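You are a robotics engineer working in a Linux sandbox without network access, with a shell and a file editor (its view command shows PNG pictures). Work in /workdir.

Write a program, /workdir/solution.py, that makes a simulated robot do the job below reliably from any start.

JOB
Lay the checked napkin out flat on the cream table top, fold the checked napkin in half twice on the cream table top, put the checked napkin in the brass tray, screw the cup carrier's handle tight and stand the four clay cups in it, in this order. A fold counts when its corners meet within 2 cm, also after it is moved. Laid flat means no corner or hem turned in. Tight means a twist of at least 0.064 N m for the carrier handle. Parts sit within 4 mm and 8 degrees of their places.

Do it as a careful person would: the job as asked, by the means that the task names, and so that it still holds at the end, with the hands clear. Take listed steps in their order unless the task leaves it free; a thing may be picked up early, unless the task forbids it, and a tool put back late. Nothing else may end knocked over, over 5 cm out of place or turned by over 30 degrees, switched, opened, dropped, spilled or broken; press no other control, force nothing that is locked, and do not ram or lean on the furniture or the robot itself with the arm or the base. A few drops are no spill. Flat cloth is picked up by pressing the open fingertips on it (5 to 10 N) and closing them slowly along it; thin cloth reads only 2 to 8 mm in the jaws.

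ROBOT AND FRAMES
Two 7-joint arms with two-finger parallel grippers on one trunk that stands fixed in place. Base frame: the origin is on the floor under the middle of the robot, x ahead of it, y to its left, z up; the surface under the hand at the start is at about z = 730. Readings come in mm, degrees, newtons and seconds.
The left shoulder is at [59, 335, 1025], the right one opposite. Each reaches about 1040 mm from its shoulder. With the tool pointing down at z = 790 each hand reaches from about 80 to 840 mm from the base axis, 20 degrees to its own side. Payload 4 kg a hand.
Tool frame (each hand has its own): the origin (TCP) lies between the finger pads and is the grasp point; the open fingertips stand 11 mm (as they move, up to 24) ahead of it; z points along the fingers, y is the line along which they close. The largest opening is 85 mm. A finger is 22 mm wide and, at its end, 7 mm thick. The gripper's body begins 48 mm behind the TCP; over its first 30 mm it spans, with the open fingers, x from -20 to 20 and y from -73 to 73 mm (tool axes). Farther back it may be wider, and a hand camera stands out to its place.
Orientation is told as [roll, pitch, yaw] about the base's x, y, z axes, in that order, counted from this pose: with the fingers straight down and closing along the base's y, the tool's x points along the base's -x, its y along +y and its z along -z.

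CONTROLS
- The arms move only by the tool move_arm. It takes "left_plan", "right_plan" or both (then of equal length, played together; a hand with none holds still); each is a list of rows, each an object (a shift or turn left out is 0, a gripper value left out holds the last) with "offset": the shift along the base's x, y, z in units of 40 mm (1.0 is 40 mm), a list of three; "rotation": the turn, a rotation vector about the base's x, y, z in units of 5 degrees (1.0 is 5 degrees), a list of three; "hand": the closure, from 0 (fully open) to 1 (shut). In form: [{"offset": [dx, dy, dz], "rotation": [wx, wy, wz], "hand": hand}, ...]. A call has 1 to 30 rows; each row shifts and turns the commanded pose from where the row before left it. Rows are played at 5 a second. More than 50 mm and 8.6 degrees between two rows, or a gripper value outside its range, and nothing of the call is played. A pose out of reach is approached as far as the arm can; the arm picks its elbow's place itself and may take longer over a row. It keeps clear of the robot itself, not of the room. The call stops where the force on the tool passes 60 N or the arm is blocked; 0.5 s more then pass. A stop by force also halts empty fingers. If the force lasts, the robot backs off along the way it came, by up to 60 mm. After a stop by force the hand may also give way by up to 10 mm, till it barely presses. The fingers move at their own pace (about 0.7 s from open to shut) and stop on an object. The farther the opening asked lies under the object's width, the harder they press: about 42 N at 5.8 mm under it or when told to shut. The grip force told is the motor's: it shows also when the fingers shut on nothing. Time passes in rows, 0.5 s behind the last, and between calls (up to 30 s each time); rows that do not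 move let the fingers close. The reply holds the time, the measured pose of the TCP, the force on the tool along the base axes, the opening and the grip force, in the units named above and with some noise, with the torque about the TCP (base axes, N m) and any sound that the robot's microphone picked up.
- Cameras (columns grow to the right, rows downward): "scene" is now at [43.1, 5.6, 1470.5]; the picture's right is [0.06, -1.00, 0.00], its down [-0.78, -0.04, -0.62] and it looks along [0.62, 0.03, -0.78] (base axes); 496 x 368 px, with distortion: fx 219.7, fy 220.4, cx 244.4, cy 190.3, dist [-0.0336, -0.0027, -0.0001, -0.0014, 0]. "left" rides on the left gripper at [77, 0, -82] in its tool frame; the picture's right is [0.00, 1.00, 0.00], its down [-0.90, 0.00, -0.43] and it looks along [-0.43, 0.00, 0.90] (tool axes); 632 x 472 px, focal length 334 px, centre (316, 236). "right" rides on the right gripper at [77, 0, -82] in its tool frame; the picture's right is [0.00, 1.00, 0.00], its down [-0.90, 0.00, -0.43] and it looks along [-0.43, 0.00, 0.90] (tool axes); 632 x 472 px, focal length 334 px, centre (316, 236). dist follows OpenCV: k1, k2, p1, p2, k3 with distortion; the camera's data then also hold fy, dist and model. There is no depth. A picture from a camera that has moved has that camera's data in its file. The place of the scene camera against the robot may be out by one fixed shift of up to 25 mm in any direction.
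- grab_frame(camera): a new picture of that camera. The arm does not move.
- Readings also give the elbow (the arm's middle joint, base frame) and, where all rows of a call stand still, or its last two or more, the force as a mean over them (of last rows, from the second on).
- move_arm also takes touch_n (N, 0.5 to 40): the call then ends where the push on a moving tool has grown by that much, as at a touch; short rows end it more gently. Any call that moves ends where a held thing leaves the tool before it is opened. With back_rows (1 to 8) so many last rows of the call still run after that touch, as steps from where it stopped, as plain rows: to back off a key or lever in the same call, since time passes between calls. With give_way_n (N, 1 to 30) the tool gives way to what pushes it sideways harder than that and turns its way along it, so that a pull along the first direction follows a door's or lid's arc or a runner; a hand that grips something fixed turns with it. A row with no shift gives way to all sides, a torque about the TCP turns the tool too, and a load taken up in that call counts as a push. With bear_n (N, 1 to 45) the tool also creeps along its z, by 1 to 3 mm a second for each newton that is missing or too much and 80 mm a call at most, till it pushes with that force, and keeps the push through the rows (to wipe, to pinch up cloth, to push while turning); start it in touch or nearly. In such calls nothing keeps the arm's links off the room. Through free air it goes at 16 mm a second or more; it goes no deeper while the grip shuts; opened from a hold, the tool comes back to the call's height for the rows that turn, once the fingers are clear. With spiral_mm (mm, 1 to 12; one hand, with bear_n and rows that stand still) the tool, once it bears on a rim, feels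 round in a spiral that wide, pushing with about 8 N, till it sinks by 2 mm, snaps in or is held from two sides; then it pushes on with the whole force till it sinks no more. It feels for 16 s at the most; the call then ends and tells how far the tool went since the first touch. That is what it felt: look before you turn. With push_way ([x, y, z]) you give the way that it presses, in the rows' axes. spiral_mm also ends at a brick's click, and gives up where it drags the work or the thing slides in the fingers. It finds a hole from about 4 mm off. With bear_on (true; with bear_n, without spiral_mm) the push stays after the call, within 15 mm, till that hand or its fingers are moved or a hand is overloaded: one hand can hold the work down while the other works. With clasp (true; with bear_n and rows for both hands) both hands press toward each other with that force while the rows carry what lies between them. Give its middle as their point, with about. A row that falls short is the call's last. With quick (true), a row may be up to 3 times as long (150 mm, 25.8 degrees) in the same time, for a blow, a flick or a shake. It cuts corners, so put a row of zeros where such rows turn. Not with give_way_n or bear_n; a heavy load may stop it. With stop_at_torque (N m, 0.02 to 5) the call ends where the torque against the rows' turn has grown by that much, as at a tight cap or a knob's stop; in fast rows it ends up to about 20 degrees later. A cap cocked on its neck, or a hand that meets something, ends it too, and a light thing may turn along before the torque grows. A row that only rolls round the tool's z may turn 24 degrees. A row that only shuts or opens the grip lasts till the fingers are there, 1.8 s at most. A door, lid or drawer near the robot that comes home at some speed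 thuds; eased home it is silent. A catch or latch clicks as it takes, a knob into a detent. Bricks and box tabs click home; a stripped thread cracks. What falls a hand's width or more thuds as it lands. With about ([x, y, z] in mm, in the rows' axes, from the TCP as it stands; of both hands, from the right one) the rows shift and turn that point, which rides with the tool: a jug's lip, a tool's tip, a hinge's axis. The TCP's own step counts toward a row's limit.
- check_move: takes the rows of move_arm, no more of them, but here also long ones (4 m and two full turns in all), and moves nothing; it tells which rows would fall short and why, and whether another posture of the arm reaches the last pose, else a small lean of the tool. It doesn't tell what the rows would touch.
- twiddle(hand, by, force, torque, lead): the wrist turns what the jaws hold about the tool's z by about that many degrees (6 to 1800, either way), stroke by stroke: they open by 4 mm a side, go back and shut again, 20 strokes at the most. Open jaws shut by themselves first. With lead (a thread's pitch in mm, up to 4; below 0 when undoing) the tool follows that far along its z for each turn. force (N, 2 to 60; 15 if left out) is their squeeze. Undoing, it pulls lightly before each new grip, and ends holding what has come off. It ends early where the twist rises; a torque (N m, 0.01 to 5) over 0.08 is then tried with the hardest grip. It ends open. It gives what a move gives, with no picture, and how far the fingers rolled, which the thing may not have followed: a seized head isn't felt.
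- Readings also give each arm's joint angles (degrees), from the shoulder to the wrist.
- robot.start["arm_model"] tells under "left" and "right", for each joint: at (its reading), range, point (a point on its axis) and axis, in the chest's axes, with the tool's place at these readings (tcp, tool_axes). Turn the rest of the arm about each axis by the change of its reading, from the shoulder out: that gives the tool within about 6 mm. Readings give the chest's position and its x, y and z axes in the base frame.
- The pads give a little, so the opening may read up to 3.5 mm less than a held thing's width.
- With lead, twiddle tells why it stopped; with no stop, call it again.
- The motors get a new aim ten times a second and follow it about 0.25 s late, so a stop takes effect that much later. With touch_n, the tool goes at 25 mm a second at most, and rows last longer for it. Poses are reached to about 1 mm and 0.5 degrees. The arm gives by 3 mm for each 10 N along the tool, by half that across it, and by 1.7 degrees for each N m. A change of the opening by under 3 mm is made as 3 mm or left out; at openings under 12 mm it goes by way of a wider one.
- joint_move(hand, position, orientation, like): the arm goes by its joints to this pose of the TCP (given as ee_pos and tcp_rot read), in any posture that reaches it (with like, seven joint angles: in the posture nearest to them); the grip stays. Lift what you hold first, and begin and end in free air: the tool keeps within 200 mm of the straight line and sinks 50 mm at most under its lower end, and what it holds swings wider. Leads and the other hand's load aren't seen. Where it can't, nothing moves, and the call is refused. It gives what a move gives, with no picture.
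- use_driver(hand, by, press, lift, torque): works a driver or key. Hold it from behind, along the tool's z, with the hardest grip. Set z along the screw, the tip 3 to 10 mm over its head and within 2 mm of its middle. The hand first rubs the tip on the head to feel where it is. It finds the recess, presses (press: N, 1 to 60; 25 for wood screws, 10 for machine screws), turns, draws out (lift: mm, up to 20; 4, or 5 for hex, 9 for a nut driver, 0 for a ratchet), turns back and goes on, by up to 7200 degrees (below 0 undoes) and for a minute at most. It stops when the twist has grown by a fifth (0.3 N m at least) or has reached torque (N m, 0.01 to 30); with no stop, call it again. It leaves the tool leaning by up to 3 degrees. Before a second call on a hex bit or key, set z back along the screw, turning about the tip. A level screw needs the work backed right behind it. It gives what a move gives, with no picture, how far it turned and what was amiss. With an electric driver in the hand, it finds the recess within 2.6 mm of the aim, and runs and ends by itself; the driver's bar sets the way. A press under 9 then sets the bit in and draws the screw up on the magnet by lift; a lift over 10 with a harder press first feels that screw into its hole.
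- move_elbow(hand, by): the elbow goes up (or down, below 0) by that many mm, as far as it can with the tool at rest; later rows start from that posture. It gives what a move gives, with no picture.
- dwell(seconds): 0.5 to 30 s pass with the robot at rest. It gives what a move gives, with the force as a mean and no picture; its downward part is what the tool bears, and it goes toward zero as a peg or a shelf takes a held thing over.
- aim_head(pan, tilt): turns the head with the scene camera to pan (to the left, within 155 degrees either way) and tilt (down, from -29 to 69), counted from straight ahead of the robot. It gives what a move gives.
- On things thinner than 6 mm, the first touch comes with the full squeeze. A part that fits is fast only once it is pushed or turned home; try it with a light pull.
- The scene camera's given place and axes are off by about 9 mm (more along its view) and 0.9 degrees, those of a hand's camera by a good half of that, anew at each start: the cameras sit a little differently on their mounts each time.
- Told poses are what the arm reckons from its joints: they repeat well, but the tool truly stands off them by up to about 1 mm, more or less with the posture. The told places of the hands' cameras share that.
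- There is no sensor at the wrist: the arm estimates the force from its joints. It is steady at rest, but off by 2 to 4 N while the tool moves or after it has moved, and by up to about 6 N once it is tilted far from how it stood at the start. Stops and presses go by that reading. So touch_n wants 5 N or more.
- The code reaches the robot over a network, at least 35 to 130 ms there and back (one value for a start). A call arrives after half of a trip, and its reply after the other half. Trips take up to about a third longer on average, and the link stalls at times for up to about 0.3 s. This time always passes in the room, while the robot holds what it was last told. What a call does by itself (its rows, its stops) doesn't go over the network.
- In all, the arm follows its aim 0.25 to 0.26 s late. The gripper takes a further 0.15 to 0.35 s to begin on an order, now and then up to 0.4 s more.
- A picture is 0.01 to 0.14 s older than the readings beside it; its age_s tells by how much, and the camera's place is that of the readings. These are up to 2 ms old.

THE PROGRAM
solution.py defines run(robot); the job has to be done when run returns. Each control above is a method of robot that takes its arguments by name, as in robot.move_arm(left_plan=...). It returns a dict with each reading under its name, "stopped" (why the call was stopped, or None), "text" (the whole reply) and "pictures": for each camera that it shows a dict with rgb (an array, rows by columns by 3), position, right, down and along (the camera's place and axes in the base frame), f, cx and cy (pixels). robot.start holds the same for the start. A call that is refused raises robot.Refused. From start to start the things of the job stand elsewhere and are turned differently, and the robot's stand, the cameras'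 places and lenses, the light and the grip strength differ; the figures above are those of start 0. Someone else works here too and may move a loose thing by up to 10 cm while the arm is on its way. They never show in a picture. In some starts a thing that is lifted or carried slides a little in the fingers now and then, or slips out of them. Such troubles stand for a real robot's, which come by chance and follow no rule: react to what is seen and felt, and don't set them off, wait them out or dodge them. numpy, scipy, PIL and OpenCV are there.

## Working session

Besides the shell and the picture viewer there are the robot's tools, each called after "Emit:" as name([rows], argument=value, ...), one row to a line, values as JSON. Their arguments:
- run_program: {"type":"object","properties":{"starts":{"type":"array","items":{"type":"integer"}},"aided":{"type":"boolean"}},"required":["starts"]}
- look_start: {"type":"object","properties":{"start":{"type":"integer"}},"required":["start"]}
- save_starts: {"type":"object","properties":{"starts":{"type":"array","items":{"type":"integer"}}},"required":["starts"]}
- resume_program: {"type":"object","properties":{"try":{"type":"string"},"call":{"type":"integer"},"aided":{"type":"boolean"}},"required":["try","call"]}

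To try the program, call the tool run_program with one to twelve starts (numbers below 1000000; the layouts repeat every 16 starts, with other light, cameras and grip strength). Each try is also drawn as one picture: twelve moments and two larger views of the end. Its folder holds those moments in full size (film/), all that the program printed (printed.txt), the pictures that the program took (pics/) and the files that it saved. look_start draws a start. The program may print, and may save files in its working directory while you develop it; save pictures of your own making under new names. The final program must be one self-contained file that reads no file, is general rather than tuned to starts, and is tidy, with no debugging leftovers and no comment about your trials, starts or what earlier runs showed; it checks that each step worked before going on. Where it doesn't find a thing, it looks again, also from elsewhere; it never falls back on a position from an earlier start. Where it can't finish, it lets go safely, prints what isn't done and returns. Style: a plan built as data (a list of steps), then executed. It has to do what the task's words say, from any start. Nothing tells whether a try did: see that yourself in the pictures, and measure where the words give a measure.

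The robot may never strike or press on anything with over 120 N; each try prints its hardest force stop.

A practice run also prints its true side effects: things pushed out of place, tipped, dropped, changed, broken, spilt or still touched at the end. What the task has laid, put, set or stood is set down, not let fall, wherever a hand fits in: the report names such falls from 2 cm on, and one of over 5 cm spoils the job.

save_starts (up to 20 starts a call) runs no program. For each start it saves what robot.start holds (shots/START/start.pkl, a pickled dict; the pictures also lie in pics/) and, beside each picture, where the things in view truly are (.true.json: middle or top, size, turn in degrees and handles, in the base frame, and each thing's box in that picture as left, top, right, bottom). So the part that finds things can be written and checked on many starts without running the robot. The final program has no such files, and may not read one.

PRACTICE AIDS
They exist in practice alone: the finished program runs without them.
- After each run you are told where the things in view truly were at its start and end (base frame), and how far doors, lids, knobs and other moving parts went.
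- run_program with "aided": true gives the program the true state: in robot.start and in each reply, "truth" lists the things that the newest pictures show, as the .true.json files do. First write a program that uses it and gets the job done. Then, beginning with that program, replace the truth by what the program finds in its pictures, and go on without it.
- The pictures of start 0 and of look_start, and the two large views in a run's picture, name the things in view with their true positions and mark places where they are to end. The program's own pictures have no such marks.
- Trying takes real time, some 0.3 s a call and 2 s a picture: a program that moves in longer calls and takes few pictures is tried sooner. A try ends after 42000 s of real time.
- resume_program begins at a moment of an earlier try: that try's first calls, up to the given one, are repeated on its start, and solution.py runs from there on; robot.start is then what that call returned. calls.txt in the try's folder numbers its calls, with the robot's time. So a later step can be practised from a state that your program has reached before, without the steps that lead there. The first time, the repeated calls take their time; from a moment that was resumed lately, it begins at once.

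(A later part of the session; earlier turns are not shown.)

```bash
cd /workdir; ls -d runs/091*; for d in runs/091_start705 runs/091_start706 runs/091_start712; do echo == $d; cat $d/log.txt | cut -c1-220 | tail -60; done
```

```text
runs/091_start705
runs/091_start706
runs/091_start707
runs/091_start709
runs/091_start710
runs/091_start712
runs/091_start713
runs/091_start715
runs/091_start716
runs/091_start717
runs/091_start718
runs/091_start719
== runs/091_start705
[0] t=0 rt=1 done calibrate
[6] t=20 rt=66 done survey
  [10] carrier False [([-205,374,23],96,0)] h [([5,150,63],-57,0)]
  [13] take arrier L[-205,374,37] y190 l-0 w5.8 er135 err[0.4,0.2]
  [17] carrier False [([-203,336,23],95,0)] h [([5,150,63],-57,0)]
  [19] carrier False [([-203,336,23],95,0)] h [([5,150,63],-57,0)]
  [24] take handle L[5,151,100] y160 l-0 w26.6 er232 err[-0.5,-0.4]
  [28] lower 0.0 L[-203,336,137] y180 l-0 w26.6 er145 carr err[-0.2,0.1] 0.4
[30] t=52 rt=194 done set_handle
  twist 0.11 [130,130,130,130,130,130,130,130,22]
  twist 0.11 [130,130,130,130,130,130,130,130,22,0]
  twist 0.38 [130,130,130,130,130,130,130,130,22,0,1]
[62] t=206 rt=910 done tighten
  [64] cups 4 loose 4 lying False
  [67] take ea cup L[-53,255,39] y170 l-6 w56.2 er188 err[-0.5,0.6]
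  stopped: stopped in row 7 (left hand): the held thing left the tool; the commanded pose is now the measured one
  SLIP at [[529.0, 321.0, 944.0]] 68
Could not stand the four cups in the carrier: the arm was stopped: stopped in row 7 (left hand): the held thing left the tool; the commanded pose is now the measured one.
  [71] cups 3 loose 3 lying [-13,287,0] [([-12,286,23],-61,81),([-59,395,32],141,0),([40,432,32],-91,0),([46,265,32],-89,0)]
  [74] stood False [([-12,286,23],-61,81),([-59,395,32],141,0),([40,432,32],-91,0),([46,265,32],-89,0)]
Could not stand the four cups in the carrier: there is no room for the hand at the thing that lies on its side.
  [77] cups 3 loose 3 lying [-13,287,0] [([-12,286,23],-61,81),([-59,395,32],141,0),([40,432,32],-91,0),([46,265,32],-89,0)]
  [80] stood False [([-12,286,23],-61,81),([-59,395,32],141,0),([40,432,32],-91,0),([46,265,32],-89,0)]
Could not stand the four cups in the carrier: there is no room for the hand at the thing that lies on its side.
  [83] cups 3 loose 3 lying [-14,286,0] [([-12,286,23],-61,81),([-59,395,32],141,0),([40,432,32],-91,0),([46,265,32],-89,0)]
  [86] stood False [([-12,286,23],-61,81),([-59,395,32],141,0),([40,432,32],-91,0),([46,265,32],-89,0)]
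Could not stand the four cups in the carrier: there is no room for the hand at the thing that lies on its side.
  [89] cups 3 loose 3 lying [-13,287,0] [([-12,286,23],-61,81),([-59,395,32],141,0),([40,432,32],-91,0),([46,265,32],-89,0)]
  [92] stood False [([-12,286,23],-61,81),([-59,395,32],141,0),([40,432,32],-91,0),([46,265,32],-89,0)]
Could not stand the four cups in the carrier: there is no room for the hand at the thing that lies on its side.
  [95] cups 3 loose 3 lying [-13,287,0] [([-12,286,23],-61,81),([-59,395,32],141,0),([40,432,32],-91,0),([46,265,32],-89,0)]
  [98] stood False [([-12,286,23],-61,81),([-59,395,32],141,0),([40,432,32],-91,0),([46,265,32],-89,0)]
Could not stand the four cups in the carrier: there is no room for the hand at the thing that lies on its side.
  [101] cups 3 loose 3 lying [-14,286,0] [([-12,286,23],-61,81),([-59,395,32],141,0),([40,432,32],-91,0),([46,265,32],-89,0)]
  [104] stood False [([-12,286,23],-61,81),([-59,395,32],141,0),([40,432,32],-91,0),([46,265,32],-89,0)]
Could not stand the four cups in the carrier: there is no room for the hand at the thing that lies on its side.
  [107] cups 3 loose 3 lying [-13,287,0] [([-12,286,23],-61,81),([-59,395,32],141,0),([40,432,32],-91,0),([46,265,32],-89,0)]
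  [110] stood False [([-12,286,23],-61,81),([-59,395,32],141,0),([40,432,32],-91,0),([46,265,32],-89,0)]
Could not stand the four cups in the carrier: there is no room for the hand at the thing that lies on its side.
  [113] cups 3 loose 3 lying [-13,287,0] [([-12,286,23],-61,81),([-59,395,32],141,0),([40,432,32],-91,0),([46,265,32],-89,0)]
  [116] stood False [([-12,286,23],-61,81),([-59,395,32],141,0),([40,432,32],-91,0),([46,265,32],-89,0)]
Could not stand the four cups in the carrier: there is no room for the hand at the thing that lies on its side.
  [119] cups 3 loose 3 lying [-13,287,0] [([-12,286,23],-61,81),([-59,395,32],141,0),([40,432,32],-91,0),([46,265,32],-89,0)]
  [122] stood False [([-12,286,23],-61,81),([-59,395,32],141,0),([40,432,32],-91,0),([46,265,32],-89,0)]
Could not stand the four cups in the carrier: there is no room for the hand at the thing that lies on its side.
Not done: stand the four cups in the carrier.
elbow room 95
== runs/091_start706
[0] t=0 rt=1 done calibrate
[6] t=21 rt=85 done survey
  [10] carrier False [([-191,224,23],74,0)] h [([-43,139,63],-118,0)]
  [12] carrier False [([-191,224,23],74,0)] h [([-43,139,63],-118,0)]
  [17] take handle L[-42,140,101] y170 l-0 w26.8 er289 err[1.4,1.1]
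  [21] lower 1.7 L[-190,224,139] y180 l0 w26.8 er251 carr err[1.0,1.1] -0.4
[23] t=42 rt=182 done set_handle
  twist 0.10 [130,130,130,130,130,130,130,130,21]
  twist 0.11 [130,130,130,130,130,130,130,130,21,1]
  twist 0.29 [130,130,130,130,130,130,130,130,21,1,0]
[55] t=196 rt=909 done tighten
  [57] cups 4 loose 4 lying False
  [60] take ea cup L[19,256,39] y180 l-6 w55.6 er248 err[1.3,0.9]
  [64] lower -0.4 L[-241,198,47] y160 l-6 w55.6 er255 carr err[1.9,1.5] -0.3
  [68] take ea cup L[-159,411,39] y120 l6 w54.4 er157 err[1.1,0.2]
  [72] lower 0.1 L[-166,172,48] y160 l6 w54.4 er288 carr err[1.5,2.0] -0.9
  [76] take ea cup L[-39,420,39] y120 l12 w55.2 er164 err[1.0,0.1]
  [80] lower 0.3 L[-139,247,48] y250 l12 w54.0 er243 carr err[0.7,1.7] -0.7
  [84] take ea cup L[52,403,39] y220 l-12 w55.2 er213 err[1.5,0.0]
  stopped: stopped in row 7 (left hand): the held thing left the tool; the commanded pose is now the measured one
  SLIP at [[711.0, 440.0, 945.0]] 85
Could not stand the four cups in the carrier: the arm was stopped: stopped in row 7 (left hand): the held thing left the tool; the commanded pose is now the measured one.
  [88] cups 2 loose 0 lying [-8,437,0] [([-133,251,41],25,0),([-164,171,41],-125,0),([-8,437,23],5,81),([-245,199,41],-160,0)]
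  righting [-7,439,0] 110 ['[-13,455,15] y110 l24','[-163,27,15] y225 l24','[-154,36,16] y225 l-41','[-166,24,35] y225 l41']
  [93] take ea cup L[-14,456,14] y110 l24 w55.2 er203 err[-4.1,13.3]
  stopped: stopped in row 5 (left hand): the held thing left the tool; the commanded pose is now the measured one
  SLIP at [[655.0, 563.0, 913.0]] 94
  [95] stood False [([-133,251,41],25,0),([-164,171,41],-125,0),([-37,415,23],-16,81),([-245,199,41],-160,0)]
Could not stand the four cups in the carrier: the arm was stopped: stopped in row 5 (left hand): the held thing left the tool; the commanded pose is now the measured one.
  [98] cups 1 loose 0 lying [-34,426,0] [([-133,251,41],25,0),([-164,171,41],-125,0),([-37,415,23],-16,81),([-245,199,41],-160,0)]
  righting [-37,416,0] 257 ['[-39,407,14] y77 l12','[-160,32,14] y90 l12','[-160,38,16] y90 l41','[-160,22,35] y90 l-41']
  [103] take ea cup L[-39,407,14] y77 l12 w52.4 er173 err[-1.7,-10.7]
  [105] lower 0.0 L[-159,32,14] y90 l12 w50.9 er399 carr err[0.7,3.7] 0.1
  [108] lower -5.7 L[-160,22,29] y90 l-40 w53.2 er72 carr err[0.7,3.7] 0.1
  [110] stood [-160,30,0] [([-133,251,41],25,0),([-164,171,41],-125,0),([-161,28,32],-14,0),([-245,199,41],-160,0)]
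  [114] cups 4 loose 1 lying False
  [117] take ea cup L[-157,29,39] y160 l-6 w55.9 er337 err[0.5,0.0]
  [121] lower 0.4 L[-214,281,48] y160 l-6 w55.9 er198 carr err[1.0,3.3] -0.3
  [128] cups 4 loose 0 lying False
[128] t=347 rt=1800 done stand_cups
The job is done.
elbow room 72
== runs/091_start712
[0] t=0 rt=1 done calibrate
[8] t=22 rt=96 done survey
  [12] carrier False [([-206,337,23],73,0)] h [([-48,236,63],-110,0)]
  [14] carrier False [([-206,337,23],73,0)] h [([-48,236,63],-110,0)]
  [19] take handle L[-49,237,100] y180 l0 w26.7 er248 err[-1.0,-0.1]
  [23] lower 0.2 L[-207,336,137] y200 l-0 w26.7 er221 carr err[-0.9,-0.2] -0.4
[25] t=43 rt=189 done set_handle
  twist 0.06 [130,130,130,130,130,130,130,130,22]
  twist 0.15 [130,130,130,130,130,130,130,130,22,0]
[52] t=181 rt=842 done tighten
  [54] cups 3 loose 3 lying [22,137,0] [([39,294,32],-86,0),([-61,308,32],-88,0),([23,148,32],23,0),([37,402,32],65,0)]
  righting [20,155,0] 17 ['[31,159,14] y197 l0','[-100,-40,14] y210 l0','[-107,-44,16] y210 l41','[-93,-36,35] y210 l-41']
  SHORT by 10 ["left joints allow a turn about the tool's z of: [230.0, -180.0]"] [[653.0, 268.0, 813.0], [453.0, -190.0, 1020.0]] [8.0, 49.5, 4.4, 69.4, -3.8, 61.2, -20.5]
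  [60] take ea cup L[31,158,83] y197 l0 w69.7 er299 None
  [61] stood False [([39,294,32],-86,0),([-61,308,32],-88,0),([34,152,24],9,81),([37,402,32],65,0)]
Could not stand the four cups in the carrier: it is not in the jaws.
  [64] cups 3 loose 3 lying [33,159,0] [([39,294,32],-86,0),([-61,308,32],-88,0),([37,153,23],8,81),([37,402,32],65,0)]
  righting [35,156,0] 286 ['[38,144,14] y106 l0','[-100,-40,14] y210 l0','[-107,-44,16] y210 l41','[-93,-36,35] y210 l-41']
  [69] take ea cup L[39,144,14] y106 l-0 w51.3 er253 err[2.3,-8.5]
  [71] lower -0.2 L[-100,-40,13] y210 l-0 w51.3 er425 carr err[-1.1,-0.1] 0.1
  [74] lower -1.7 L[-93,-36,33] y210 l-40 w54.3 er604 carr err[-1.1,-0.1] 0.1
  [76] stood [-100,-40,0] [([39,294,32],-86,0),([-61,308,32],-88,0),([-98,-40,32],75,0),([37,402,32],65,0)]
  [78] cups 4 loose 4 lying False
  [81] take ea cup L[33,294,38] y190 l12 w55.9 er246 err[0.2,0.0]
  [85] lower -0.4 L[-156,366,48] y160 l12 w55.1 er229 carr err[-0.6,-0.2] 0.8
  [89] take ea cup L[-95,-41,40] y150 l-12 w54.3 er397 err[-0.9,0.8]
  [93] lower 0.5 L[-259,314,48] y250 l-12 w54.3 er297 carr err[-1.0,-0.8] 0.4
  [97] take ea cup L[-59,310,39] y190 l-6 w55.9 er232 err[-0.8,-1.0]
  [101] lower 0.9 L[-231,390,49] y160 l-6 w55.1 er156 carr err[-1.0,0.3] 0.4
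  [105] take ea cup L[30,407,39] y140 l18 w54.3 er196 err[-0.6,0.2]
  [109] lower 0.7 L[-184,288,49] y120 l18 w54.3 er275 carr err[-1.8,-1.6] 0.3
  [120] cups 3 loose 0 lying False [([-151,364,41],-122,0),([-233,391,41],-122,0),([-260,311,41],175,0),([-177,282,41],45,0)]
Could not stand the four cups in the carrier: one of the cups cannot be found.
  [129] cups 4 loose 0 lying False
[129] t=339 rt=1884 done stand_cups
The job is done.
elbow room 156
```

```bash
cd /workdir; cat src/header.txt src/motion.py src/sight.py
```

```text
"""Folds the napkin into the tray, screws the carrier's handle on and stands the four cups in the carrier.

All places come from the hand cameras. The napkin is laid flat hem by hem with both hands, and folded by
lifting its middle line and laying it down with both halves trailing. PLAN, at the end, lists the steps.
"""
from contextlib import suppress
from dataclasses import dataclass, replace
from itertools import permutations, product

import cv2
import numpy as np
from scipy.ndimage import gaussian_filter1d, minimum_filter1d
from scipy.optimize import least_squares, linear_sum_assignment
from scipy.spatial.transform import Rotation
from contextlib import suppress
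from dataclasses import dataclass, replace
from itertools import combinations, permutations, product

import numpy as np
from scipy.spatial.transform import Rotation

# --- Robot geometry (mm, degrees) ---
LEFT, RIGHT = "left", "right"
SHOULDER = {LEFT: np.array([60.0, 335.0, 1025.0]), RIGHT: np.array([60.0, -335.0, 1025.0])}
UPPER_ARM, FOREARM, WRIST_TO_TIP = 421.0, 314.4, 333.0
TCP_TO_TIP = 23.5                       # with the jaws nearly shut
CAMERA = np.array([77.0, 0.0, -105.5])  # from the fingertips, tool axes
TOOL_DOWN = np.diag([-1.0, 1.0, -1.0])
UP = np.array([0.0, 0.0, 1.0])
OPEN, SHUT = 85.0, 0.0
ROWS_PER_S, ROWS_PER_CALL = 5.0, 30


class Trouble(Exception):
    """A step did not work out."""


def unit(v):
    v = np.asarray(v, float)
    return v / max(np.linalg.norm(v), 1e-9)


def heading(degrees):
    """Level unit vector with that azimuth."""
    return np.array([np.cos(np.radians(degrees)), np.sin(np.radians(degrees)), 0.0])


def azimuth(v):
    return float(np.degrees(np.arctan2(v[1], v[0])))


def wrap(degrees, period=360.0):
    return (degrees + period / 2) % period - period / 2


def at_height(p, z):
    return np.array([p[0], p[1], z], float)


def apart(p, q):
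    """Level distance of two points."""
    return float(np.hypot(p[0] - q[0], p[1] - q[1]))


def closure(width):
    return float(np.interp(width, [0, 9.5, 16.8, 33.8, 42.3, 85.1], [1, 0.9, 0.8, 0.6, 0.5, 0]))


@dataclass(frozen=True)
class Pose:
    """A hand's place: the point between the shut fingertips, the yaw, and the lean
    (a level vector in degrees, toward where the fingers point). The jaws close across
    the yaw's heading; the hand camera sits on the side opposite to that heading."""
    tip: np.ndarray
    yaw: float
    lean: np.ndarray = (0.0, 0.0, 0.0)
    width: float = None

    def axes(self):
        tilt = Rotation.from_rotvec([self.lean[1], -self.lean[0], 0], degrees=True)
        return (tilt * Rotation.from_euler("z", self.yaw, degrees=True)).as_matrix() @ TOOL_DOWN

    def tcp(self):
        return np.asarray(self.tip, float) - TCP_TO_TIP * self.axes()[:, 2]

    def but(self, **changes):
        return replace(self, **changes)

    def shifted(self, by):
        return replace(self, tip=np.asarray(self.tip, float) + by)


def hand_blocks(width):
    """The hand as blocks, from the fingers up, each given by its eight corners from the fingertips (tool axes)."""
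    half, end = width / 2, np.interp(width, [35, 60, OPEN], [0, -4, -12])
    finger = [((-11, 11), (half, half + 11), (end - 38, end)),
              ((-14, 14), (half, half + 24), (end - 62, end - 30)),
              ((-19, 19), (half / 2, 63 + width / 8), (-115, end - 60))]
    spans = [(x, sign * np.array(y), z) for x, y, z in finger for sign in (1, -1)]
    body = [((-x, x), (-y, y), (-380, -101)) for x, y in ((39, 17), (30, 30), (17, 41))]
    spans += [((-20, 20), (-30, 30), (-115, -71)), *body, ((-44, 44), (-44, 44), (-380, -170)),
              ((-58, -33), (-17, 17), (-145, -101)), ((62, 100), (-14, 14), (-135, -97))]
    return np.array([list(product(*span)) for span in spans], float)


def hand_corners(pose, width):
    return hand_blocks(width) @ pose.axes().T + pose.tip


def hand_distance(pose, width, points):
    """How near the hand comes to the points."""
    blocks = hand_blocks(width)
    local = ((points - pose.tip) @ pose.axes())[:, None]
    return float(np.linalg.norm(np.clip(local, blocks.min(1), blocks.max(1)) - local, axis=2).min())


def hands_apart(poses):
    """How near two hands, with their jaws half open, come to each other."""
    corners = hand_corners(poses[RIGHT], OPEN / 2)
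    return hand_distance(poses[LEFT], OPEN / 2, np.linspace(corners[:, ::2], corners[:, 1::2], 8).reshape(-1, 3))


def arm_azimuth(side, pose):
    """Azimuth of the wrist from its shoulder."""
    return azimuth(pose.tip - WRIST_TO_TIP * pose.axes()[:, 2] - SHOULDER[side])


def posture(side, pose):
    """Rough joint angles for the pose with the elbow straight up; None if out of reach or if the wrist would flip."""
    along = pose.axes()[:, 2]
    arm = pose.tip - WRIST_TO_TIP * along - SHOULDER[side]
    span = np.linalg.norm(arm)
    if not 250 < span < 714:
        return None
    bend = np.degrees(np.arccos((span ** 2 - UPPER_ARM ** 2 - FOREARM ** 2) / (2 * UPPER_ARM * FOREARM)))
    lift = np.degrees(np.arccos(arm[2] / span) - np.arcsin(FOREARM * np.sin(np.radians(bend)) / span))
    slope = np.radians(lift + bend)
    forearm = np.sin(slope) * heading(azimuth(arm)) + np.cos(slope) * UP
    cock = np.degrees(np.arccos(forearm @ along))
    if cock > 108 or np.arctan2(along @ heading(azimuth(arm)), along[2]) % (2 * np.pi) < slope + 0.2:
        return None
    mirror = -1 if side == LEFT else 1
    roll = wrap(pose.yaw - azimuth(arm) - 180)
    return [float(q) for q in (mirror * azimuth(arm), lift, 0, bend, 0, cock, mirror * roll)]


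def reachable(side, pose, toward=None):
    """The pose, leaning outward or inward (or along `toward`) as much as the reach asks for."""
    way = heading(azimuth(pose.tip - SHOULDER[side])) if toward is None else toward
    for extra in sorted(np.arange(-45, 46, 1.5), key=abs):
        leaning = pose.but(lean=np.asarray(pose.lean) + extra * way)
        if posture(side, leaning):
            return leaning
    raise Trouble(f"{np.round(pose.tip).tolist()} is out of the {side} hand's reach")


@dataclass
class Leg:
    """One straight stretch for one hand or both."""
    goals: dict
    speed: float = 240.0
    rows: int = 1


class Rig:
    """Moves the arms and keeps the newest readings."""

    def __init__(self, robot):
        self.robot = robot
        self.reading = robot.start

    def call(self, control, **arguments):
        try:
            reply = getattr(self.robot, control)(**arguments)
        except self.robot.Refused as refusal:
            raise Trouble(f"{control} was refused: {refusal}") from refusal
        if "left_ee_pos" in reply:
            self.reading = reply
        return reply

    def width(self, side):
        return self.reading[f"{side}_width"]

    def pose(self, side):
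        """The measured pose, its yaw counted through the last joint's range."""
        turn = Rotation.from_euler("xyz", self.reading[f"{side}_tcp_rot"], degrees=True)
        along = turn.apply(-UP)
        lean = unit(at_height(along, 0)) * np.degrees(np.arccos(np.clip(-along[2], -1, 1)))
        upright = Rotation.from_rotvec([-lean[1], lean[0], 0], degrees=True) * turn
        pose = Pose(np.array(self.reading[f"{side}_ee_pos"]) + TCP_TO_TIP * along,
                    azimuth(upright.apply([1, 0, 0])), lean)
        roll = self.reading[f"{side}_joint angles"][6] * (-1 if side == LEFT else 1)
        wound = arm_azimuth(side, pose) + 180 + roll
        return pose.but(yaw=wound + wrap(pose.yaw - wound))

    def rows(self, legs):
        """The rows of move_arm that lead through these legs."""
        now = {side: self.pose(side) for leg in legs for side in leg.goals}
        plans = {side: [] for side in now}
        widths = {side: self.width(side) for side in now}
        for leg in legs:
            goals, count = dict(now), leg.rows
            for side, goal in leg.goals.items():
                middle = arm_azimuth(side, goal) + 180
                goal = goals[side] = goal.but(yaw=middle + wrap(goal.yaw - middle))
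                tilt = np.linalg.norm(np.subtract(goal.lean, now[side].lean))
                way = np.linalg.norm(goal.tip - now[side].tip) + TCP_TO_TIP * np.radians(tilt)
                roll = abs(goal.yaw - now[side].yaw)
                slant = np.radians(max(np.linalg.norm(goal.lean), np.linalg.norm(now[side].lean)))
                turn = np.sqrt(roll ** 2 + tilt ** 2 + 2 * roll * tilt * np.sin(slant / 2))
                count = max(count, way * ROWS_PER_S / leg.speed, turn / 8.4)
            count = int(np.ceil(count))
            for side, start in now.items():
                goal, last = goals[side], start
                for share in np.arange(1, count + 1) / count:
                    here = Pose(start.tip + share * (goal.tip - start.tip),
                                start.yaw + share * (goal.yaw - start.yaw),
                                start.lean + share * np.subtract(goal.lean, start.lean))
                    turn = Rotation.from_matrix(here.axes() @ last.axes().T).as_rotvec(degrees=True)
                    row = {"offset": ((here.tcp() - last.tcp()) / 40).tolist(),
                           "rotation": (turn / 5).tolist()}
                    if goal.width is not None:
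                        row["hand"] = closure(widths[side] + share * (goal.width - widths[side]))
                    plans[side].append(row)
                    last = here
                if goal.width is not None:
                    widths[side] = goal.width
                now[side] = last
        return plans

    def move(self, *legs, **options):
        """Plays the legs; returns why the arms were stopped, or None."""
        plans = self.rows(legs)
        for first in range(0, len(next(iter(plans.values()))), ROWS_PER_CALL):
            part = {f"{side}_plan": rows[first:first + ROWS_PER_CALL] for side, rows in plans.items()}
            stopped = self.call("move_arm", **part, **options)["stopped"]
            if stopped:
                return stopped
        return None

    def reach(self, *legs):
        """Plays the legs, which have to go through to their end."""
        stopped = self.move(*legs)
        if stopped:
            raise Trouble(f"the arm was stopped: {stopped}")
        for side, goal in legs[-1].goals.items():
            if np.linalg.norm(self.pose(side).tip - goal.tip) > 12:
                raise Trouble(f"the {side} hand fell short of {np.round(goal.tip).tolist()}")

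    def swing(self, side, pose):
        """Takes a free hand to the pose by its joints, ending with the elbow up."""
        turn = Rotation.from_matrix(pose.axes() @ TOOL_DOWN).as_euler("xyz", degrees=True)
        return self.call("joint_move", hand=side, position=pose.tcp().tolist(),
                         orientation=turn.tolist(), like=posture(side, pose))["stopped"]


def looking(side, target, height, yaw=180.0):
    """The pose with the camera that high over the target and the fingers out of the way."""
    for tilt in range(13, 45, 3):
        pose = Pose(np.zeros(3), yaw, -tilt * heading(yaw), OPEN)
        sight = pose.axes() @ [-np.sin(np.radians(13)), 0, np.cos(np.radians(13))]
        pose = pose.but(tip=np.asarray(target) - height * sight - pose.axes() @ CAMERA)
        if posture(side, pose):
            return pose
    return reachable(side, pose)
import cv2
import numpy as np
from scipy.ndimage import gaussian_filter1d, minimum_filter1d
from scipy.optimize import least_squares
from scipy.spatial.transform import Rotation

from motion import *

# --- Cameras ---


class View:
    """A picture with its camera; `mount` corrects the told place (shift and turn, camera axes)."""

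    def __init__(self, picture, mount=np.zeros(6)):
        self.picture = picture
        self.rgb = np.asarray(picture["rgb"], np.float32)
        told = np.array([picture["right"], picture["down"], picture["along"]], float).T
        told = Rotation.from_matrix(told).as_matrix()
        self.position = np.array(picture["position"], float) + told @ mount[:3]
        self.axes = told @ Rotation.from_rotvec(mount[3:], degrees=True).as_matrix()
        self.focal = np.array([picture["f"], picture.get("fy", picture["f"])])
        self.centre = np.array([picture["cx"], picture["cy"]]) - 0.5
        self.lens = picture.get("dist")

    def project(self, points):
        local = (np.asarray(points, float) - self.position) @ self.axes
        flat = local[..., :2] / np.maximum(local[..., 2:], 1e-3)
        if self.lens is not None:
            spread = np.minimum((flat ** 2).sum(-1, keepdims=True), 4)
            flat = flat * (1 + self.lens[0] * spread + self.lens[1] * spread ** 2)
        return flat * self.focal + self.centre


def sample(image, pixels, outside=np.nan):
    """The image's values at the pixels (..., 2)."""
    grid = np.asarray(pixels, np.float32).reshape(-1, pixels.shape[-2], 2)
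    values = cv2.remap(image, grid, None, cv2.INTER_LINEAR, borderValue=(outside,) * 4)
    return values.reshape(pixels.shape[:-1] + image.shape[2:])


def edge_steps(image, pixels, normals, reach):
    """How far along each normal the image rises most steeply, and how steeply."""
    steps = np.arange(-reach - 1, reach + 1.1, 0.5)
    profile = sample(image, pixels[:, None] + steps[:, None] * normals[:, None])
    rise = np.nan_to_num(profile[:, 4:] - profile[:, :-4])
    best = np.clip(rise.argmax(1), 1, rise.shape[1] - 2)
    before, peak, after = (rise[np.arange(len(best)), best + k] for k in (-1, 0, 1))
    fine = np.clip((after - before) / np.maximum(4 * peak - 2 * before - 2 * after, 1e-6), -1, 1)
    return steps[2:-2][best] + 0.5 * fine, peak


def fit_edges(image, outline, guess, spread, contrast, reaches=(6, 3, 2)):
    """Fits parameters so that the outline lies on the image's edges. outline(parameters) gives
    the pixels and their normals toward the higher side; spread is how far each parameter may
    stray. Returns the parameters and the share of the outline that lies on an edge."""
    fitted = np.array(guess, float)
    for reach in reaches:
        pixels, normals = outline(fitted)
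        steps, rises = edge_steps(image, pixels, normals, reach)
        weights = np.clip(rises / contrast, 0, 1) ** 2
        found = pixels + steps[:, None] * normals

        def misses(parameters):
            return ((outline(parameters)[0] - found) * normals).sum(1)

        fitted = least_squares(lambda p: np.r_[weights * misses(p), (p - guess) / spread * 0.3],
                               fitted, loss="cauchy", f_scale=reach / 4, x_scale=spread, max_nfev=12).x
    return fitted, float(np.mean((np.abs(misses(fitted)) < 1.2) & (weights > 0.5)))


def edge_pixels(view, points, along, higher):
    """Pixels of edge points, and their normals toward the side that `higher` points to."""
    pixels = view.project(points)
    tangents = view.project(points + along) - pixels
    normals = tangents[:, ::-1] * [1, -1] / np.linalg.norm(tangents, axis=1, keepdims=True)
    sides = np.sign(((view.project(points + higher) - pixels) * normals).sum(1, keepdims=True))
    return pixels, normals * sides


def open_finger_edges():
    """Points on the edges of the fully opened fingers (tool axes), with the edges' directions
    and the directions toward their brighter sides."""
    edges = [((10.9, 43.8, -22), (10.9, 43.8, 5), (0, 1, 0), 12),
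             ((10.9, 49.1, -22), (10.9, 49.1, 2), (0, -1, 0), 12),
             ((10.9, 44.8, -25.8), (10.9, 48.1, -25.8), (0, 0, 1), 6),
             ((-10.85, 42.5, -16), (-10.85, 42.5, 6), (-1, 0, 0), 12),
             ((6, 42.5, 11.45), (-6, 42.5, 11.45), (0, 0, 1), 8),
             ((8, 42.5, -25.7), (-8, 42.5, -25.7), (0, 0, 1), 8)]
    rows = [np.array([point, unit(np.subtract(end, start)), brighter]) * [1, finger, 1]
            for finger in (1, -1) for start, end, brighter, count in edges
            for point in np.linspace(start, end, count)]
    return np.array(rows).transpose(1, 0, 2)


def brightness(view):
    return np.log(cv2.GaussianBlur(view.rgb.mean(2), (0, 0), 0.8) + 8)


def find_mount(picture, pose):
    """How a hand camera truly sits, from where it sees its open fingers; None if unsure."""
    points, along, brighter = open_finger_edges() @ pose.axes().T
    points += pose.tcp()
    view = View(picture)
    image = brightness(view)
    normals = 3 * edge_pixels(view, points, along, brighter)[1]
    shifts = np.mgrid[-14:15, -14:15, -24:25:2].reshape(3, -1).T
    scores = []
    for some in np.array_split(shifts, 10):
        pixels = view.project(points - (some @ view.axes.T)[:, None])
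        rises = np.nan_to_num(sample(image, pixels + normals) - sample(image, pixels - normals))
        scores.extend(np.clip(rises, -0.25, 0.25).sum(1))
    guess = np.r_[shifts[np.argmax(scores)], 0, 0, 0]
    mount, share = fit_edges(image, lambda m: edge_pixels(View(picture, m), points, along, brighter),
                             guess, np.array([3, 3, 6, 0.4, 0.4, 0.4]), 0.15, (5, 3, 2))
    return mount if share > 0.75 else None
```

```bash
cd /workdir; cat src/find.py
```

```text
from sight import *

# --- The things of the job (mm) ---
TABLE_Z, TABLE_HALF = 730.0, np.array([320.0, 480.0])
NAPKIN_SIDE = 334.0
STRIPE_PERIOD, STRIPE_OFF_MIDDLE = 29.8, 4.25   # the middle stripe misses the napkin's middle
TRAY_SIDE, TRAY_RIM, TRAY_FLOOR = 245.0, 22.0, 4.0
CARRIER_HALF, CARRIER_TOP, HOLE_OUT, HOLE_RADIUS = 80.0, 32.0, 60.7, 23.4
CUP_RADIUS, CUP_FOOT_RADIUS, CUP_HEIGHT, CUP_SEAT = 28.5, 19.0, 64.0, 9.0
HANDLE_HEIGHT, HANDLE_RADIUS, KNOB_MIDDLE, STEM_RADIUS, FOOT_HEIGHT = 127.0, 13.5, 112.0, 3.3, 13.5

# Outlines from the foot up, as (height, radius).
CUP_SHAPE = np.array([(0, CUP_FOOT_RADIUS), (CUP_HEIGHT, CUP_RADIUS)])
HANDLE_SHAPE = np.array([(0, 12.3), (FOOT_HEIGHT, 12.3), (FOOT_HEIGHT + 1, STEM_RADIUS), (94, STEM_RADIUS),
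                         (99, HANDLE_RADIUS), (HANDLE_HEIGHT, HANDLE_RADIUS)])


class Look(View):
    """A hand camera's view with its colours told apart, relative to the table's own colour."""

    def __init__(self, picture, mount, pose, width, table_tint=None):
        super().__init__(picture, mount)
        hand = np.zeros(self.rgb.shape[:2], np.uint8)
        for block in hand_corners(pose, width)[:7]:
            cv2.fillConvexPoly(hand, cv2.convexHull(self.project(block).astype(np.int32)), 1)
        self.seen = np.float32(cv2.dilate(hand, disc(3)) == 0)
        logs = np.log(cv2.GaussianBlur(self.rgb, (0, 0), 0.7) + 4)
        self.green = np.ascontiguousarray(logs[..., 1])
        tint = logs[..., :2] - logs[..., 1:]
        if table_tint is None:
            pale = (np.abs(tint).max(2) < 0.5) & (self.green > np.percentile(self.green, 60)) & (self.seen > 0)
            table_tint = np.median(tint[:len(pale) // 2][pale[:len(pale) // 2]], axis=0)
        self.table_tint = table_tint
        reddish, yellowish = (tint - table_tint).transpose(2, 0, 1)
        self.tinted = np.float32(np.abs(reddish) + np.abs(yellowish))
        self.pale = self.green - self.tinted
        lit = logs[..., 0] > np.percentile(logs[..., 0][self.tinted <= max(self.tinted.min(), 0.15)], 70) - 1.0
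        self.red = np.float32(reddish - yellowish) * lit * self.seen
        self.brass = np.float32(yellowish - reddish > 0.3) * self.seen
        self.brown = np.float32((reddish > 0.2) & (self.red < 0.7)) * self.seen * (1 - self.brass)


def disc(radius):
    return cv2.getStructuringElement(cv2.MORPH_ELLIPSE, (2 * radius + 1,) * 2)


def circle(count):
    return np.array([heading(angle) for angle in np.arange(count) * 360 / count])


class Ground:
    """A level plane round a point, as a map of 1 mm squares: columns along x, rows along y."""

    def __init__(self, centre, reach, z):
        self.origin = np.round(centre[:2]) - reach
        x, y = np.meshgrid(*(np.arange(2 * r) for r in np.broadcast_to(reach, 2)))
        self.points = np.dstack([x + self.origin[0], y + self.origin[1], np.full(x.shape, z)])

    def draw(self, look, image):
        return sample(image, look.project(self.points), 0)

    def place(self, column_row):
        return at_height(np.asarray(column_row) + self.origin, TABLE_Z)

    def before_leaflet(self, table):
        """Leaves out the leaflet, which has pictures of the very things."""
        return (self.points[..., 0] < table[0] + 125) | (self.points[..., 1] < table[1] - 20)

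    def within(self, table, margin=0.0):
        return (np.abs(self.points[..., :2] - table[:2]) < TABLE_HALF + margin).all(2)


def largest_outline(mask):
    outlines = cv2.findContours(np.uint8(mask), cv2.RETR_EXTERNAL, cv2.CHAIN_APPROX_NONE)[0]
    return max(outlines, key=cv2.contourArea)[:, 0] if outlines else None


def edge_score(look, image, points, higher, contrast, worst=-1):
    """How well outlines (..., points, 3) lie on edges, up to 1; hidden points count 0."""
    rise = sample(image, look.project(points + higher)) - sample(image, look.project(points - higher))
    return (np.clip(np.nan_to_num(rise) / contrast, worst, 1) * sample(look.seen, look.project(points), 0)).mean(-1)


def fit_place(look, image, outline, guess, contrast):
    """Fits a thing's place; outline(place) gives its edge points and the way to their brighter side."""
    def pixels(place):
        points, higher, along = outline(place)
        return edge_pixels(look, points, along, higher)

    image = np.where(look.seen > 0, image, np.float32("nan"))
    return fit_edges(image, pixels, guess, np.full(len(guess), 5.0), contrast, (4, 2))


def find_table(look):
    """The table's middle, from its near right corner."""
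    ground = Ground(look.position, 420, TABLE_Z)
    tinted, light, seen, brass = (ground.draw(look, image) for image in (look.tinted, look.green, look.seen, look.brass))
    cream = (tinted < 0.25) & (light > np.percentile(look.green, 80) - 0.7)
    shares = []
    for axis, length in ((1, 320), (0, 160)):
        def inside(image, mm=4):
            return np.roll(image, -mm, axis)

        step = np.maximum((inside(tinted, -4) - inside(tinted)) / 0.12, (inside(light) - inside(light, -4)) / 0.4)
        edge = np.clip(step, 0, 1) * inside(cream) * inside(cream, 9) * inside(seen * (1 - brass), -4)
        shares.append(cv2.blur(np.float32(edge), (5, length) if axis else (length, 5),
                               anchor=(2, 0) if axis else (0, 2), borderType=cv2.BORDER_CONSTANT))
    score = shares[0] * shares[1]
    row, column = np.unravel_index(score.argmax(), score.shape)
    return ground.place(np.array([column, row]) + TABLE_HALF) if score.max() > 0.3 else None


def find_tray(look, table):
    """The tray's middle and yaw."""
    ground = Ground(table, TABLE_HALF.astype(int) + [90, 25], TABLE_Z + TRAY_RIM)
    brass = np.uint8(ground.draw(look, look.brass) > 0.5)
    outline = largest_outline(cv2.morphologyEx(cv2.morphologyEx(brass, cv2.MORPH_CLOSE, disc(3)),
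                                               cv2.MORPH_OPEN, disc(2)))
    if outline is None:
        return None
    middle, sides, yaw = cv2.minAreaRect(outline)
    if np.abs(np.array(sides) - TRAY_SIDE).max() > 9:
        return None
    return ground.place(middle), wrap(yaw, 90)


def carrier_outline(place):
    """Edges of the carrier's top plate; the plate is lighter than its holes, the table lighter still."""
    rim = circle(20)
    out = circle(4)
    side = np.cross(UP, out)
    steps = np.linspace(-60, 60, 10)[:, None, None]
    points = np.vstack([(HOLE_OUT * circle(8)[1::2, None] + HOLE_RADIUS * rim).reshape(-1, 3),
                        (CARRIER_HALF * out + steps * side).reshape(-1, 3)])
    higher = np.vstack([np.tile(rim, (4, 1)), np.tile(out, (len(steps), 1))])
    turn = Rotation.from_euler("z", place[2], degrees=True)
    higher = turn.apply(higher)
    return turn.apply(points) + at_height(place, TABLE_Z + CARRIER_TOP), higher, np.cross(UP, higher)


def find_carrier(look, table):
    """The carrier's middle and yaw."""
    ground = Ground(table, TABLE_HALF.astype(int) + 25, TABLE_Z + CARRIER_TOP)
    brown = ground.draw(look, look.brown) * (ground.points[..., 0] < table[0] + 110)
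    filled = cv2.blur(np.float32(brown), (130, 130))
    if filled.max() < 0.7:
        return None
    spots = ground.points[::3, ::3][filled[::3, ::3] > filled.max() - 0.1] * [1, 1, 0]
    best = (-1, None)
    for yaw in range(-45, 45, 3):
        points, higher, _ = carrier_outline([0, 0, yaw])
        scores = edge_score(look, look.green, spots[:, None] + points, 4 * higher, 0.4)
        best = max(best, (scores.max(), [*spots[scores.argmax(), :2], yaw]))
    place, share = fit_place(look, look.green, carrier_outline, best[1], 0.12)
    in_view = sample(look.seen, look.project(carrier_outline(place)[0]), 0).mean()
    return (at_height(place, TABLE_Z), place[2]) if share > 0.4 and in_view > 0.9 else None


def follow_carrier(look, carrier):
    """The carrier's middle and yaw, if it still stands about there."""
    place, share = fit_place(look, look.green, carrier_outline, [*carrier[0][:2], carrier[1]], 0.12)
    return (at_height(place, TABLE_Z), place[2]) if share > 0.25 and apart(place, carrier[0]) < 8 else None


def cup_score(look, feet, step=2.2, contrast=0.5):
    """How well upright cups with their feet at these points (..., 3) fit the picture: the rim's
    inner edge on the camera's side, its outer edge on the far side."""
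    feet = np.asarray(feet, float)[..., None, :]
    away = (feet - look.position) * [1, 1, 0] + 1e-6
    away = away / np.linalg.norm(away, axis=-1, keepdims=True)
    rim = circle(32)
    ways = rim[:, :1] * away + rim[:, 1:2] * np.cross(UP, away)
    radii = np.where(rim[:, :1] > -0.1, CUP_RADIUS - 0.6, CUP_RADIUS - 3.3)
    return edge_score(look, look.pale, feet + CUP_HEIGHT * UP + radii * ways, step * ways, contrast, 0)


def hole_filled(look, hole):
    """Whether a cup stands in that hole of the carrier; None if the picture does not tell."""
    ways = circle(24)
    empty = edge_score(look, look.green, at_height(hole, TABLE_Z + CARRIER_TOP) + HOLE_RADIUS * ways, 2.2 * ways, 0.4, 0)
    filled = cup_score(look, hole + np.mgrid[-3:4, -3:4, :1].reshape(3, -1).T).max()
    return bool(filled > empty) if max(filled, empty) > 0.6 and abs(filled - empty) > 0.12 else None


def follow_cup(look, foot):
    """The foot of the upright cup, if it stands about there."""
    spots = foot + np.mgrid[-8:8.1:0.5, -8:8.1:0.5, :1].reshape(3, -1).T
    scores = cup_score(look, spots, 1.2, 2.5)
    found = spots[scores >= 0.97 * scores.max()].mean(0)
    return found if cup_score(look, found) > 0.5 and apart(found, foot) < 7 else None


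def find_cups(look, table, lift=0.0):
    """The feet of the upright cups that stand that high over the table, the clearest first."""
    ground = Ground(table, TABLE_HALF.astype(int), TABLE_Z + lift + CUP_HEIGHT)
    brown = ground.draw(look, look.brown) * ground.before_leaflet(table)
    spots = ground.points[::2, ::2][cv2.blur(np.float32(brown), (37, 37))[::2, ::2] > 0.85] - CUP_HEIGHT * UP
    scores = cup_score(look, spots) if len(spots) else np.zeros(1)
    cups = []
    while scores.max() > 0.8:
        spot = spots[scores.argmax()]
        scores[np.linalg.norm(spots - spot, axis=1) < 50] = -1
        cups.append(follow_cup(look, spot))
    return [cup for cup in cups if cup is not None]


def handle_outline(look, foot):
    """Edges of the upright handle's brass foot and stem, and of its knob."""
    away = unit(at_height(foot - look.position, 0))
    across = np.cross(UP, away)
    arc = circle(24)
    arc = arc[(arc[:, 0] > -0.3) & (np.abs(arc[:, 1]) > 0.4)]
    ways = arc[:, :1] * away + arc[:, 1:2] * across
    radii = np.r_[np.full(5, STEM_RADIUS), np.full(4, HANDLE_RADIUS - 0.5)][:, None]
    heights = np.r_[np.linspace(25, 60, 5), np.linspace(105, 118, 4)][:, None]
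    points = [12.3 * ways + FOOT_HEIGHT * UP] + [sign * radii * across + heights * UP for sign in (1, -1)]
    higher = [ways] + [np.tile(sign * across, (len(radii), 1)) for sign in (1, -1)]
    along = [np.cross(UP, ways), np.tile(UP, (2 * len(radii), 1))]
    return foot + np.vstack(points), np.vstack(higher), np.vstack(along)


def find_handle(look, table):
    """The foot of the handle that stands loose on the table."""
    ground = Ground(table, TABLE_HALF.astype(int), TABLE_Z + FOOT_HEIGHT / 2)
    brass = np.float32(ground.draw(look, look.brass))
    scores = cv2.blur(brass, (15, 15)) - 2 * cv2.blur(brass, (61, 61))
    spots = ground.points[scores > 0.25] * [1, 1, 0] + TABLE_Z * UP
    if not len(spots):
        return None
    foot = spots[:, None] + 9 * circle(12) + FOOT_HEIGHT / 2 * UP
    knob = spots[:, None] + 9 * circle(12) + KNOB_MIDDLE * UP
    stem = spots[:, None] + np.linspace(20, 90, 12)[:, None] * UP
    scores = (sample(look.brass, look.project(foot), 0) + sample(look.brown, look.project(knob), 0)
              + sample(np.maximum(look.brass, look.brown), look.project(stem), 0)).mean(1)
    if scores.max() < 2.2:
        return None
    guess = spots[scores > scores.max() - 0.1].mean(0)[:2]
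    place, share = fit_place(look, -look.tinted, lambda p: handle_outline(look, at_height(p, TABLE_Z)), guess, 0.15)
    return at_height(place, TABLE_Z) if share > 0.4 else None


def shows_foot(look, foot):
    """Whether the handle's brass foot is at that point."""
    return sample(look.brass, look.project(foot + 9 * circle(24) + FOOT_HEIGHT * UP), 0).mean() > 0.4


def shows_table(look, point, radius):
    """Whether a good part of the level circle round the point shows the bare table."""
    bare = look.seen * (look.tinted < 0.15) * (look.green > np.median(look.green) - 0.3)
    return sample(np.float32(bare), look.project(point + radius * circle(24)), 0).mean() > 0.4


def find_lying(look, table, shape, known):
    """The middle of a thing of that shape that lies on its side, and the azimuth from its foot to its top.
    `known` holds the points of each thing that is not meant."""
    free = look.seen.copy()
    for points in known:
        cv2.fillConvexPoly(free, cv2.convexHull(look.project(points).astype(np.int32)), 0)
    ground = Ground(table, TABLE_HALF.astype(int), TABLE_Z + shape[[0, -1], 1].mean())
    coloured = np.float32(ground.draw(look, (2 * np.maximum(look.brown, look.brass) - 1) * free) * ground.before_leaflet(table))
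    outline = np.vstack([shape, shape[::-1] * [1, -1]]) - [shape[-1, 0] / 2, 0]

    def best_match(image, yaws):
        matches = []
        for yaw in yaws:
            corners = np.int32(outline @ [heading(yaw)[:2], heading(yaw + 90)[:2]] * 16 + 80 * 16)
            inside = cv2.fillPoly(np.zeros((161, 161), np.float32), [corners], 1, shift=4)
            around = cv2.dilate(inside, disc(7)) - inside
            scores = cv2.filter2D(image, -1, (inside / inside.sum() - around / around.sum()) / 2, borderType=cv2.BORDER_CONSTANT)
            matches.append((scores.max(), np.unravel_index(scores.argmax(), scores.shape)[::-1], yaw))
        return max(matches)

    _, (column, row), yaw = best_match(coloured, range(0, 360, 10))
    left, top = max(column - 90, 0), max(row - 90, 0)
    score, (column, row), yaw = best_match(coloured[top:row + 90, left:column + 90], range(yaw - 8, yaw + 9))
    return (ground.place([left + column, top + row]), yaw) if score > 0.45 else None


@dataclass
class Corner:
    tip: np.ndarray
    inward: np.ndarray
    angle: float = 90.0
    square: float = 1.0     # 1 where the weave runs along the edges of a right angle, -1 across them


class Napkin:
    """The napkin's outline as seen from above."""

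    def __init__(self, ground, red, outline):
        self.mask = cv2.fillPoly(np.zeros(red.shape, np.uint8), [outline], 1)
        self.ground = ground
        self.spread = cv2.contourArea(outline) / NAPKIN_SIDE ** 2
        self.middle = ground.place(np.argwhere(self.mask).mean(0)[::-1])
        self.outline = self.even_steps(outline + ground.origin)
        slope = cv2.Sobel(red, cv2.CV_32F, 1, 0) + 1j * cv2.Sobel(red, cv2.CV_32F, 0, 1)
        self.weave = slope ** 4 / (np.abs(slope) ** 2 + 1e-6) * cv2.erode(self.mask, disc(4))

    @staticmethod
    def even_steps(outline):
        """The outline in steps of 1 mm, anticlockwise."""
        if cv2.contourArea(np.float32(outline), oriented=True) < 0:
            outline = outline[::-1]
        loop = gaussian_filter1d(outline.astype(float), 1.5, axis=0, mode="wrap")
        loop = np.vstack([loop, loop[:1]])
        way = np.r_[0, np.cumsum(np.linalg.norm(np.diff(loop, axis=0), axis=1))]
        steps = np.arange(int(way[-1]))
        return np.c_[np.interp(steps, way, loop[:, 0]), np.interp(steps, way, loop[:, 1]), np.full(len(steps), TABLE_Z)]

    def corners(self):
        """Where the outline sticks out."""
        def along(mm):
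            return np.roll(self.outline, -mm, axis=0)

        ahead, back = along(22) - self.outline, along(-22) - self.outline
        angles = np.degrees(np.arctan2(np.cross(ahead, back)[:, 2], (ahead * back).sum(1))) % 360
        corners = []
        for i in np.flatnonzero((angles == minimum_filter1d(angles, 37, mode="wrap")) & (angles < 140)):
            ahead, back = (unit(along(26 * way)[i] - along(5 * way)[i]) for way in (1, -1))
            inward = unit(ahead + back)
            near = np.linalg.norm(self.ground.points - self.outline[i] - 24 * inward, axis=2) < 26
            weave = self.weave[near].sum() / (np.abs(self.weave[near]).sum() + 1e-6)
            square = -np.real(weave * np.exp(-4j * np.radians(azimuth(inward))))
            corners.append(Corner(self.outline[i] - inward, inward, np.degrees(np.arccos(ahead @ back)), square))
        return corners

    def quadrangle(self):
        """The four points where straight lines through the outline's sides meet, anticlockwise."""
        box = self.box()
        lines = []
        for start, end in zip(box, np.roll(box, -1, axis=0)):
            along = unit(end - start)
            share = (self.outline - start) @ along / apart(start, end)
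            depth = (self.outline - start) @ np.cross(UP, along)
            side = self.outline[(np.abs(share - 0.5) < 0.42) & (depth < 50)]
            if len(side) < 20:
                return box
            x, y, *point = cv2.fitLine(np.float32(side[:, :2]), cv2.DIST_HUBER, 0, 0.01, 0.01).ravel()
            lines.append([-y, x, np.dot([-y, x], point)])
        pairs = np.stack([np.roll(lines, 1, axis=0), lines], axis=1)
        return np.array([at_height(np.linalg.solve(pair[:, :2], pair[:, 2]), TABLE_Z) for pair in pairs])

    def four_corners(self):
        """Where the outline reaches farthest toward each corner of its quadrangle."""
        ways = [unit(corner - self.middle) for corner in self.quadrangle()]
        return [Corner(self.outline[np.argmax(self.outline @ way)], -way) for way in ways]

    def box(self):
        """The smallest rectangle round the outline, anticlockwise from the near right corner."""
        middle, sides, yaw = cv2.minAreaRect(np.float32(self.outline[:, :2]))
        if abs(wrap(yaw, 180)) > 45:
            sides = sides[::-1]
        return rectangle(at_height(middle, TABLE_Z), wrap(yaw, 90), *sides)

    def notch(self):
        """How far layers that lie askew leave the box's far right corner empty."""
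        near_right, far_right, far_left, _ = self.box()
        ways = np.array([unit(far_right - near_right), unit(far_right - far_left)])
        distances = np.linalg.norm(self.outline - far_right, axis=1)
        reach = self.outline[distances <= max(distances.min(), 60)] @ ways.T
        return reach.max(0).sum() - reach.sum(1).max()

    def blunt(self):
        """How far the outline stays away from each corner of its quadrangle."""
        return np.linalg.norm(self.quadrangle()[:, None] - self.outline, axis=2).min(1)


def rectangle(middle, yaw, length, width):
    """Its corners, anticlockwise from the near right one."""
    signs = np.array([[-1, -1], [1, -1], [1, 1], [-1, 1]])
    return middle + signs @ [length / 2 * heading(yaw), width / 2 * heading(yaw + 90)]


def side_lengths(corners):
    return np.linalg.norm(corners - np.roll(corners, -1, axis=0), axis=1)


def to_stripe(look, point, way, band=12.0):
    """How far it is from the point, along the way, to the middle of the nearest white stripe."""
    steps = np.arange(-30, 30) + 0.5
    pixels = look.project(point + 2 * UP + steps[:, None] * way + np.linspace(-band, band, 24)[:, None, None] * np.cross(UP, way))
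    profile = sample(look.red, pixels, 0).sum(0) / (sample(look.seen, pixels, 0).sum(0) + 1e-3)
    wave = (profile.mean() - profile) @ np.exp(2j * np.pi * steps / STRIPE_PERIOD)
    return float(np.angle(wave) * STRIPE_PERIOD / (2 * np.pi))


def wrinkled_by(look, middle, way):
    """How much wrinkles shorten the eight stripes round that point, along the way."""
    before, after = (to_stripe(look, middle + count * STRIPE_PERIOD * way, way) for count in (-4, 4))
    return wrap(before - after, STRIPE_PERIOD)


def find_edge(look, point, outward):
    """Where the cloth ends, from the point outward."""
    along, depths = np.cross(UP, outward), np.arange(-10, 40, 0.25)
    patch = point + 1.5 * UP + np.arange(-29.5, 30)[:, None, None] * along + depths[:, None] * outward
    red = sample(look.red, look.project(patch), 0)
    ends = np.where(red > np.percentile(red, 90) / 3, depths, depths[0]).max(1)
    before, after = np.percentile(ends.reshape(2, -1), 65, axis=1)
    if not depths[0] < min(before, after) <= max(before, after) < depths[-1] or abs(after - before) > 14:
        raise Trouble("the napkin's edge is not where it was seen")
    return point + (before + after) / 2 * outward


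def wider_margin(look, corners):
    """1 if the stripes leave the wider margin at the cloth's far edge, -1 if at its near edge."""
    near_right, far_right, far_left, near_left = corners
    margins = 0.0
    for share in (0.55, 0.7, 0.85):
        near, far = near_right + share * (near_left - near_right), far_right + share * (far_left - far_right)
        way = unit(far - near)
        margins += to_stripe(look, far - 48 * way, -way) - to_stripe(look, near + 48 * way, way)
    return np.sign(margins)


def cloth_middle(look, corners, inset):
    """Where the cloth is halved between its near and far edge, that far inside its left edge
    (or its right one, below 0). Counting by the stripes leaves wrinkles out of account."""
    near, far = corners[[3, 2]] if inset > 0 else corners[:2]
    way, beyond = unit(far - near), wider_margin(look, corners) * STRIPE_OFF_MIDDLE
    middle = (near + far) / 2 - inset * np.cross(UP, way)
    return middle + to_stripe(look, middle - beyond * way, way) * way


def has_moved(colour, before, now, place):
    """Whether, near the place, one look shows that colour where the other shows the bare table."""
    ground = Ground(place, 130, place[2])
    there = [ground.draw(look, getattr(look, colour)) > 0.7 for look in (before, now)]
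    bare = [cv2.erode(np.uint8(ground.draw(look, look.seen * (look.tinted < 0.2)) > 0.5), disc(11)) for look in (before, now)]
    return (there[0] * bare[1]).sum() + (there[1] * bare[0]).sum() > 250


def find_napkin(look, table, z=TABLE_Z + 1):
    """The napkin, if all of it is in the picture."""
    ground = Ground(table, TABLE_HALF.astype(int) + [70, 30], z)
    red = ground.draw(look, look.red)
    checks = cv2.morphologyEx(np.uint8((red > 0.6) & ground.within(table, [55, 5])), cv2.MORPH_OPEN, disc(1))
    stripes = np.uint8((red > 0.13) & (ground.draw(look, look.tinted) < 0.5)) & cv2.dilate(checks, disc(11))
    stripes = cv2.morphologyEx(stripes, cv2.MORPH_OPEN, disc(2))
    outline = largest_outline(cv2.morphologyEx(checks | stripes, cv2.MORPH_CLOSE, disc(8)))
    if outline is None or cv2.contourArea(outline) < 0.05 * NAPKIN_SIDE ** 2:
        return None
    napkin = Napkin(ground, red, outline)
    napkin.whole = not (cv2.dilate(napkin.mask, disc(4)) & (ground.draw(look, look.seen) < 0.5)).any()
    return napkin


def pair_score(first, second):
    """How much two corners of the outline look like the two ends of one hem."""
    length, way = apart(first.tip, second.tip), unit(second.tip - first.tip)
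    score = 3 * min(length / NAPKIN_SIDE, 1) - max(length - NAPKIN_SIDE - 12, 0) / 15
    slants = [wrap(azimuth(first.inward) - azimuth(way)), wrap(azimuth(-way) - azimuth(second.inward))]
    side = np.sign(sum(slants))
    for corner, slant in zip((first, second), slants):
        score += 0.5 * corner.square - max(corner.angle - 95, 0) / 30 - max(75 - corner.angle, 0) / 100
        score -= min(abs(side * slant - corner.angle / 2) / 30, 1.5)
    return score
```

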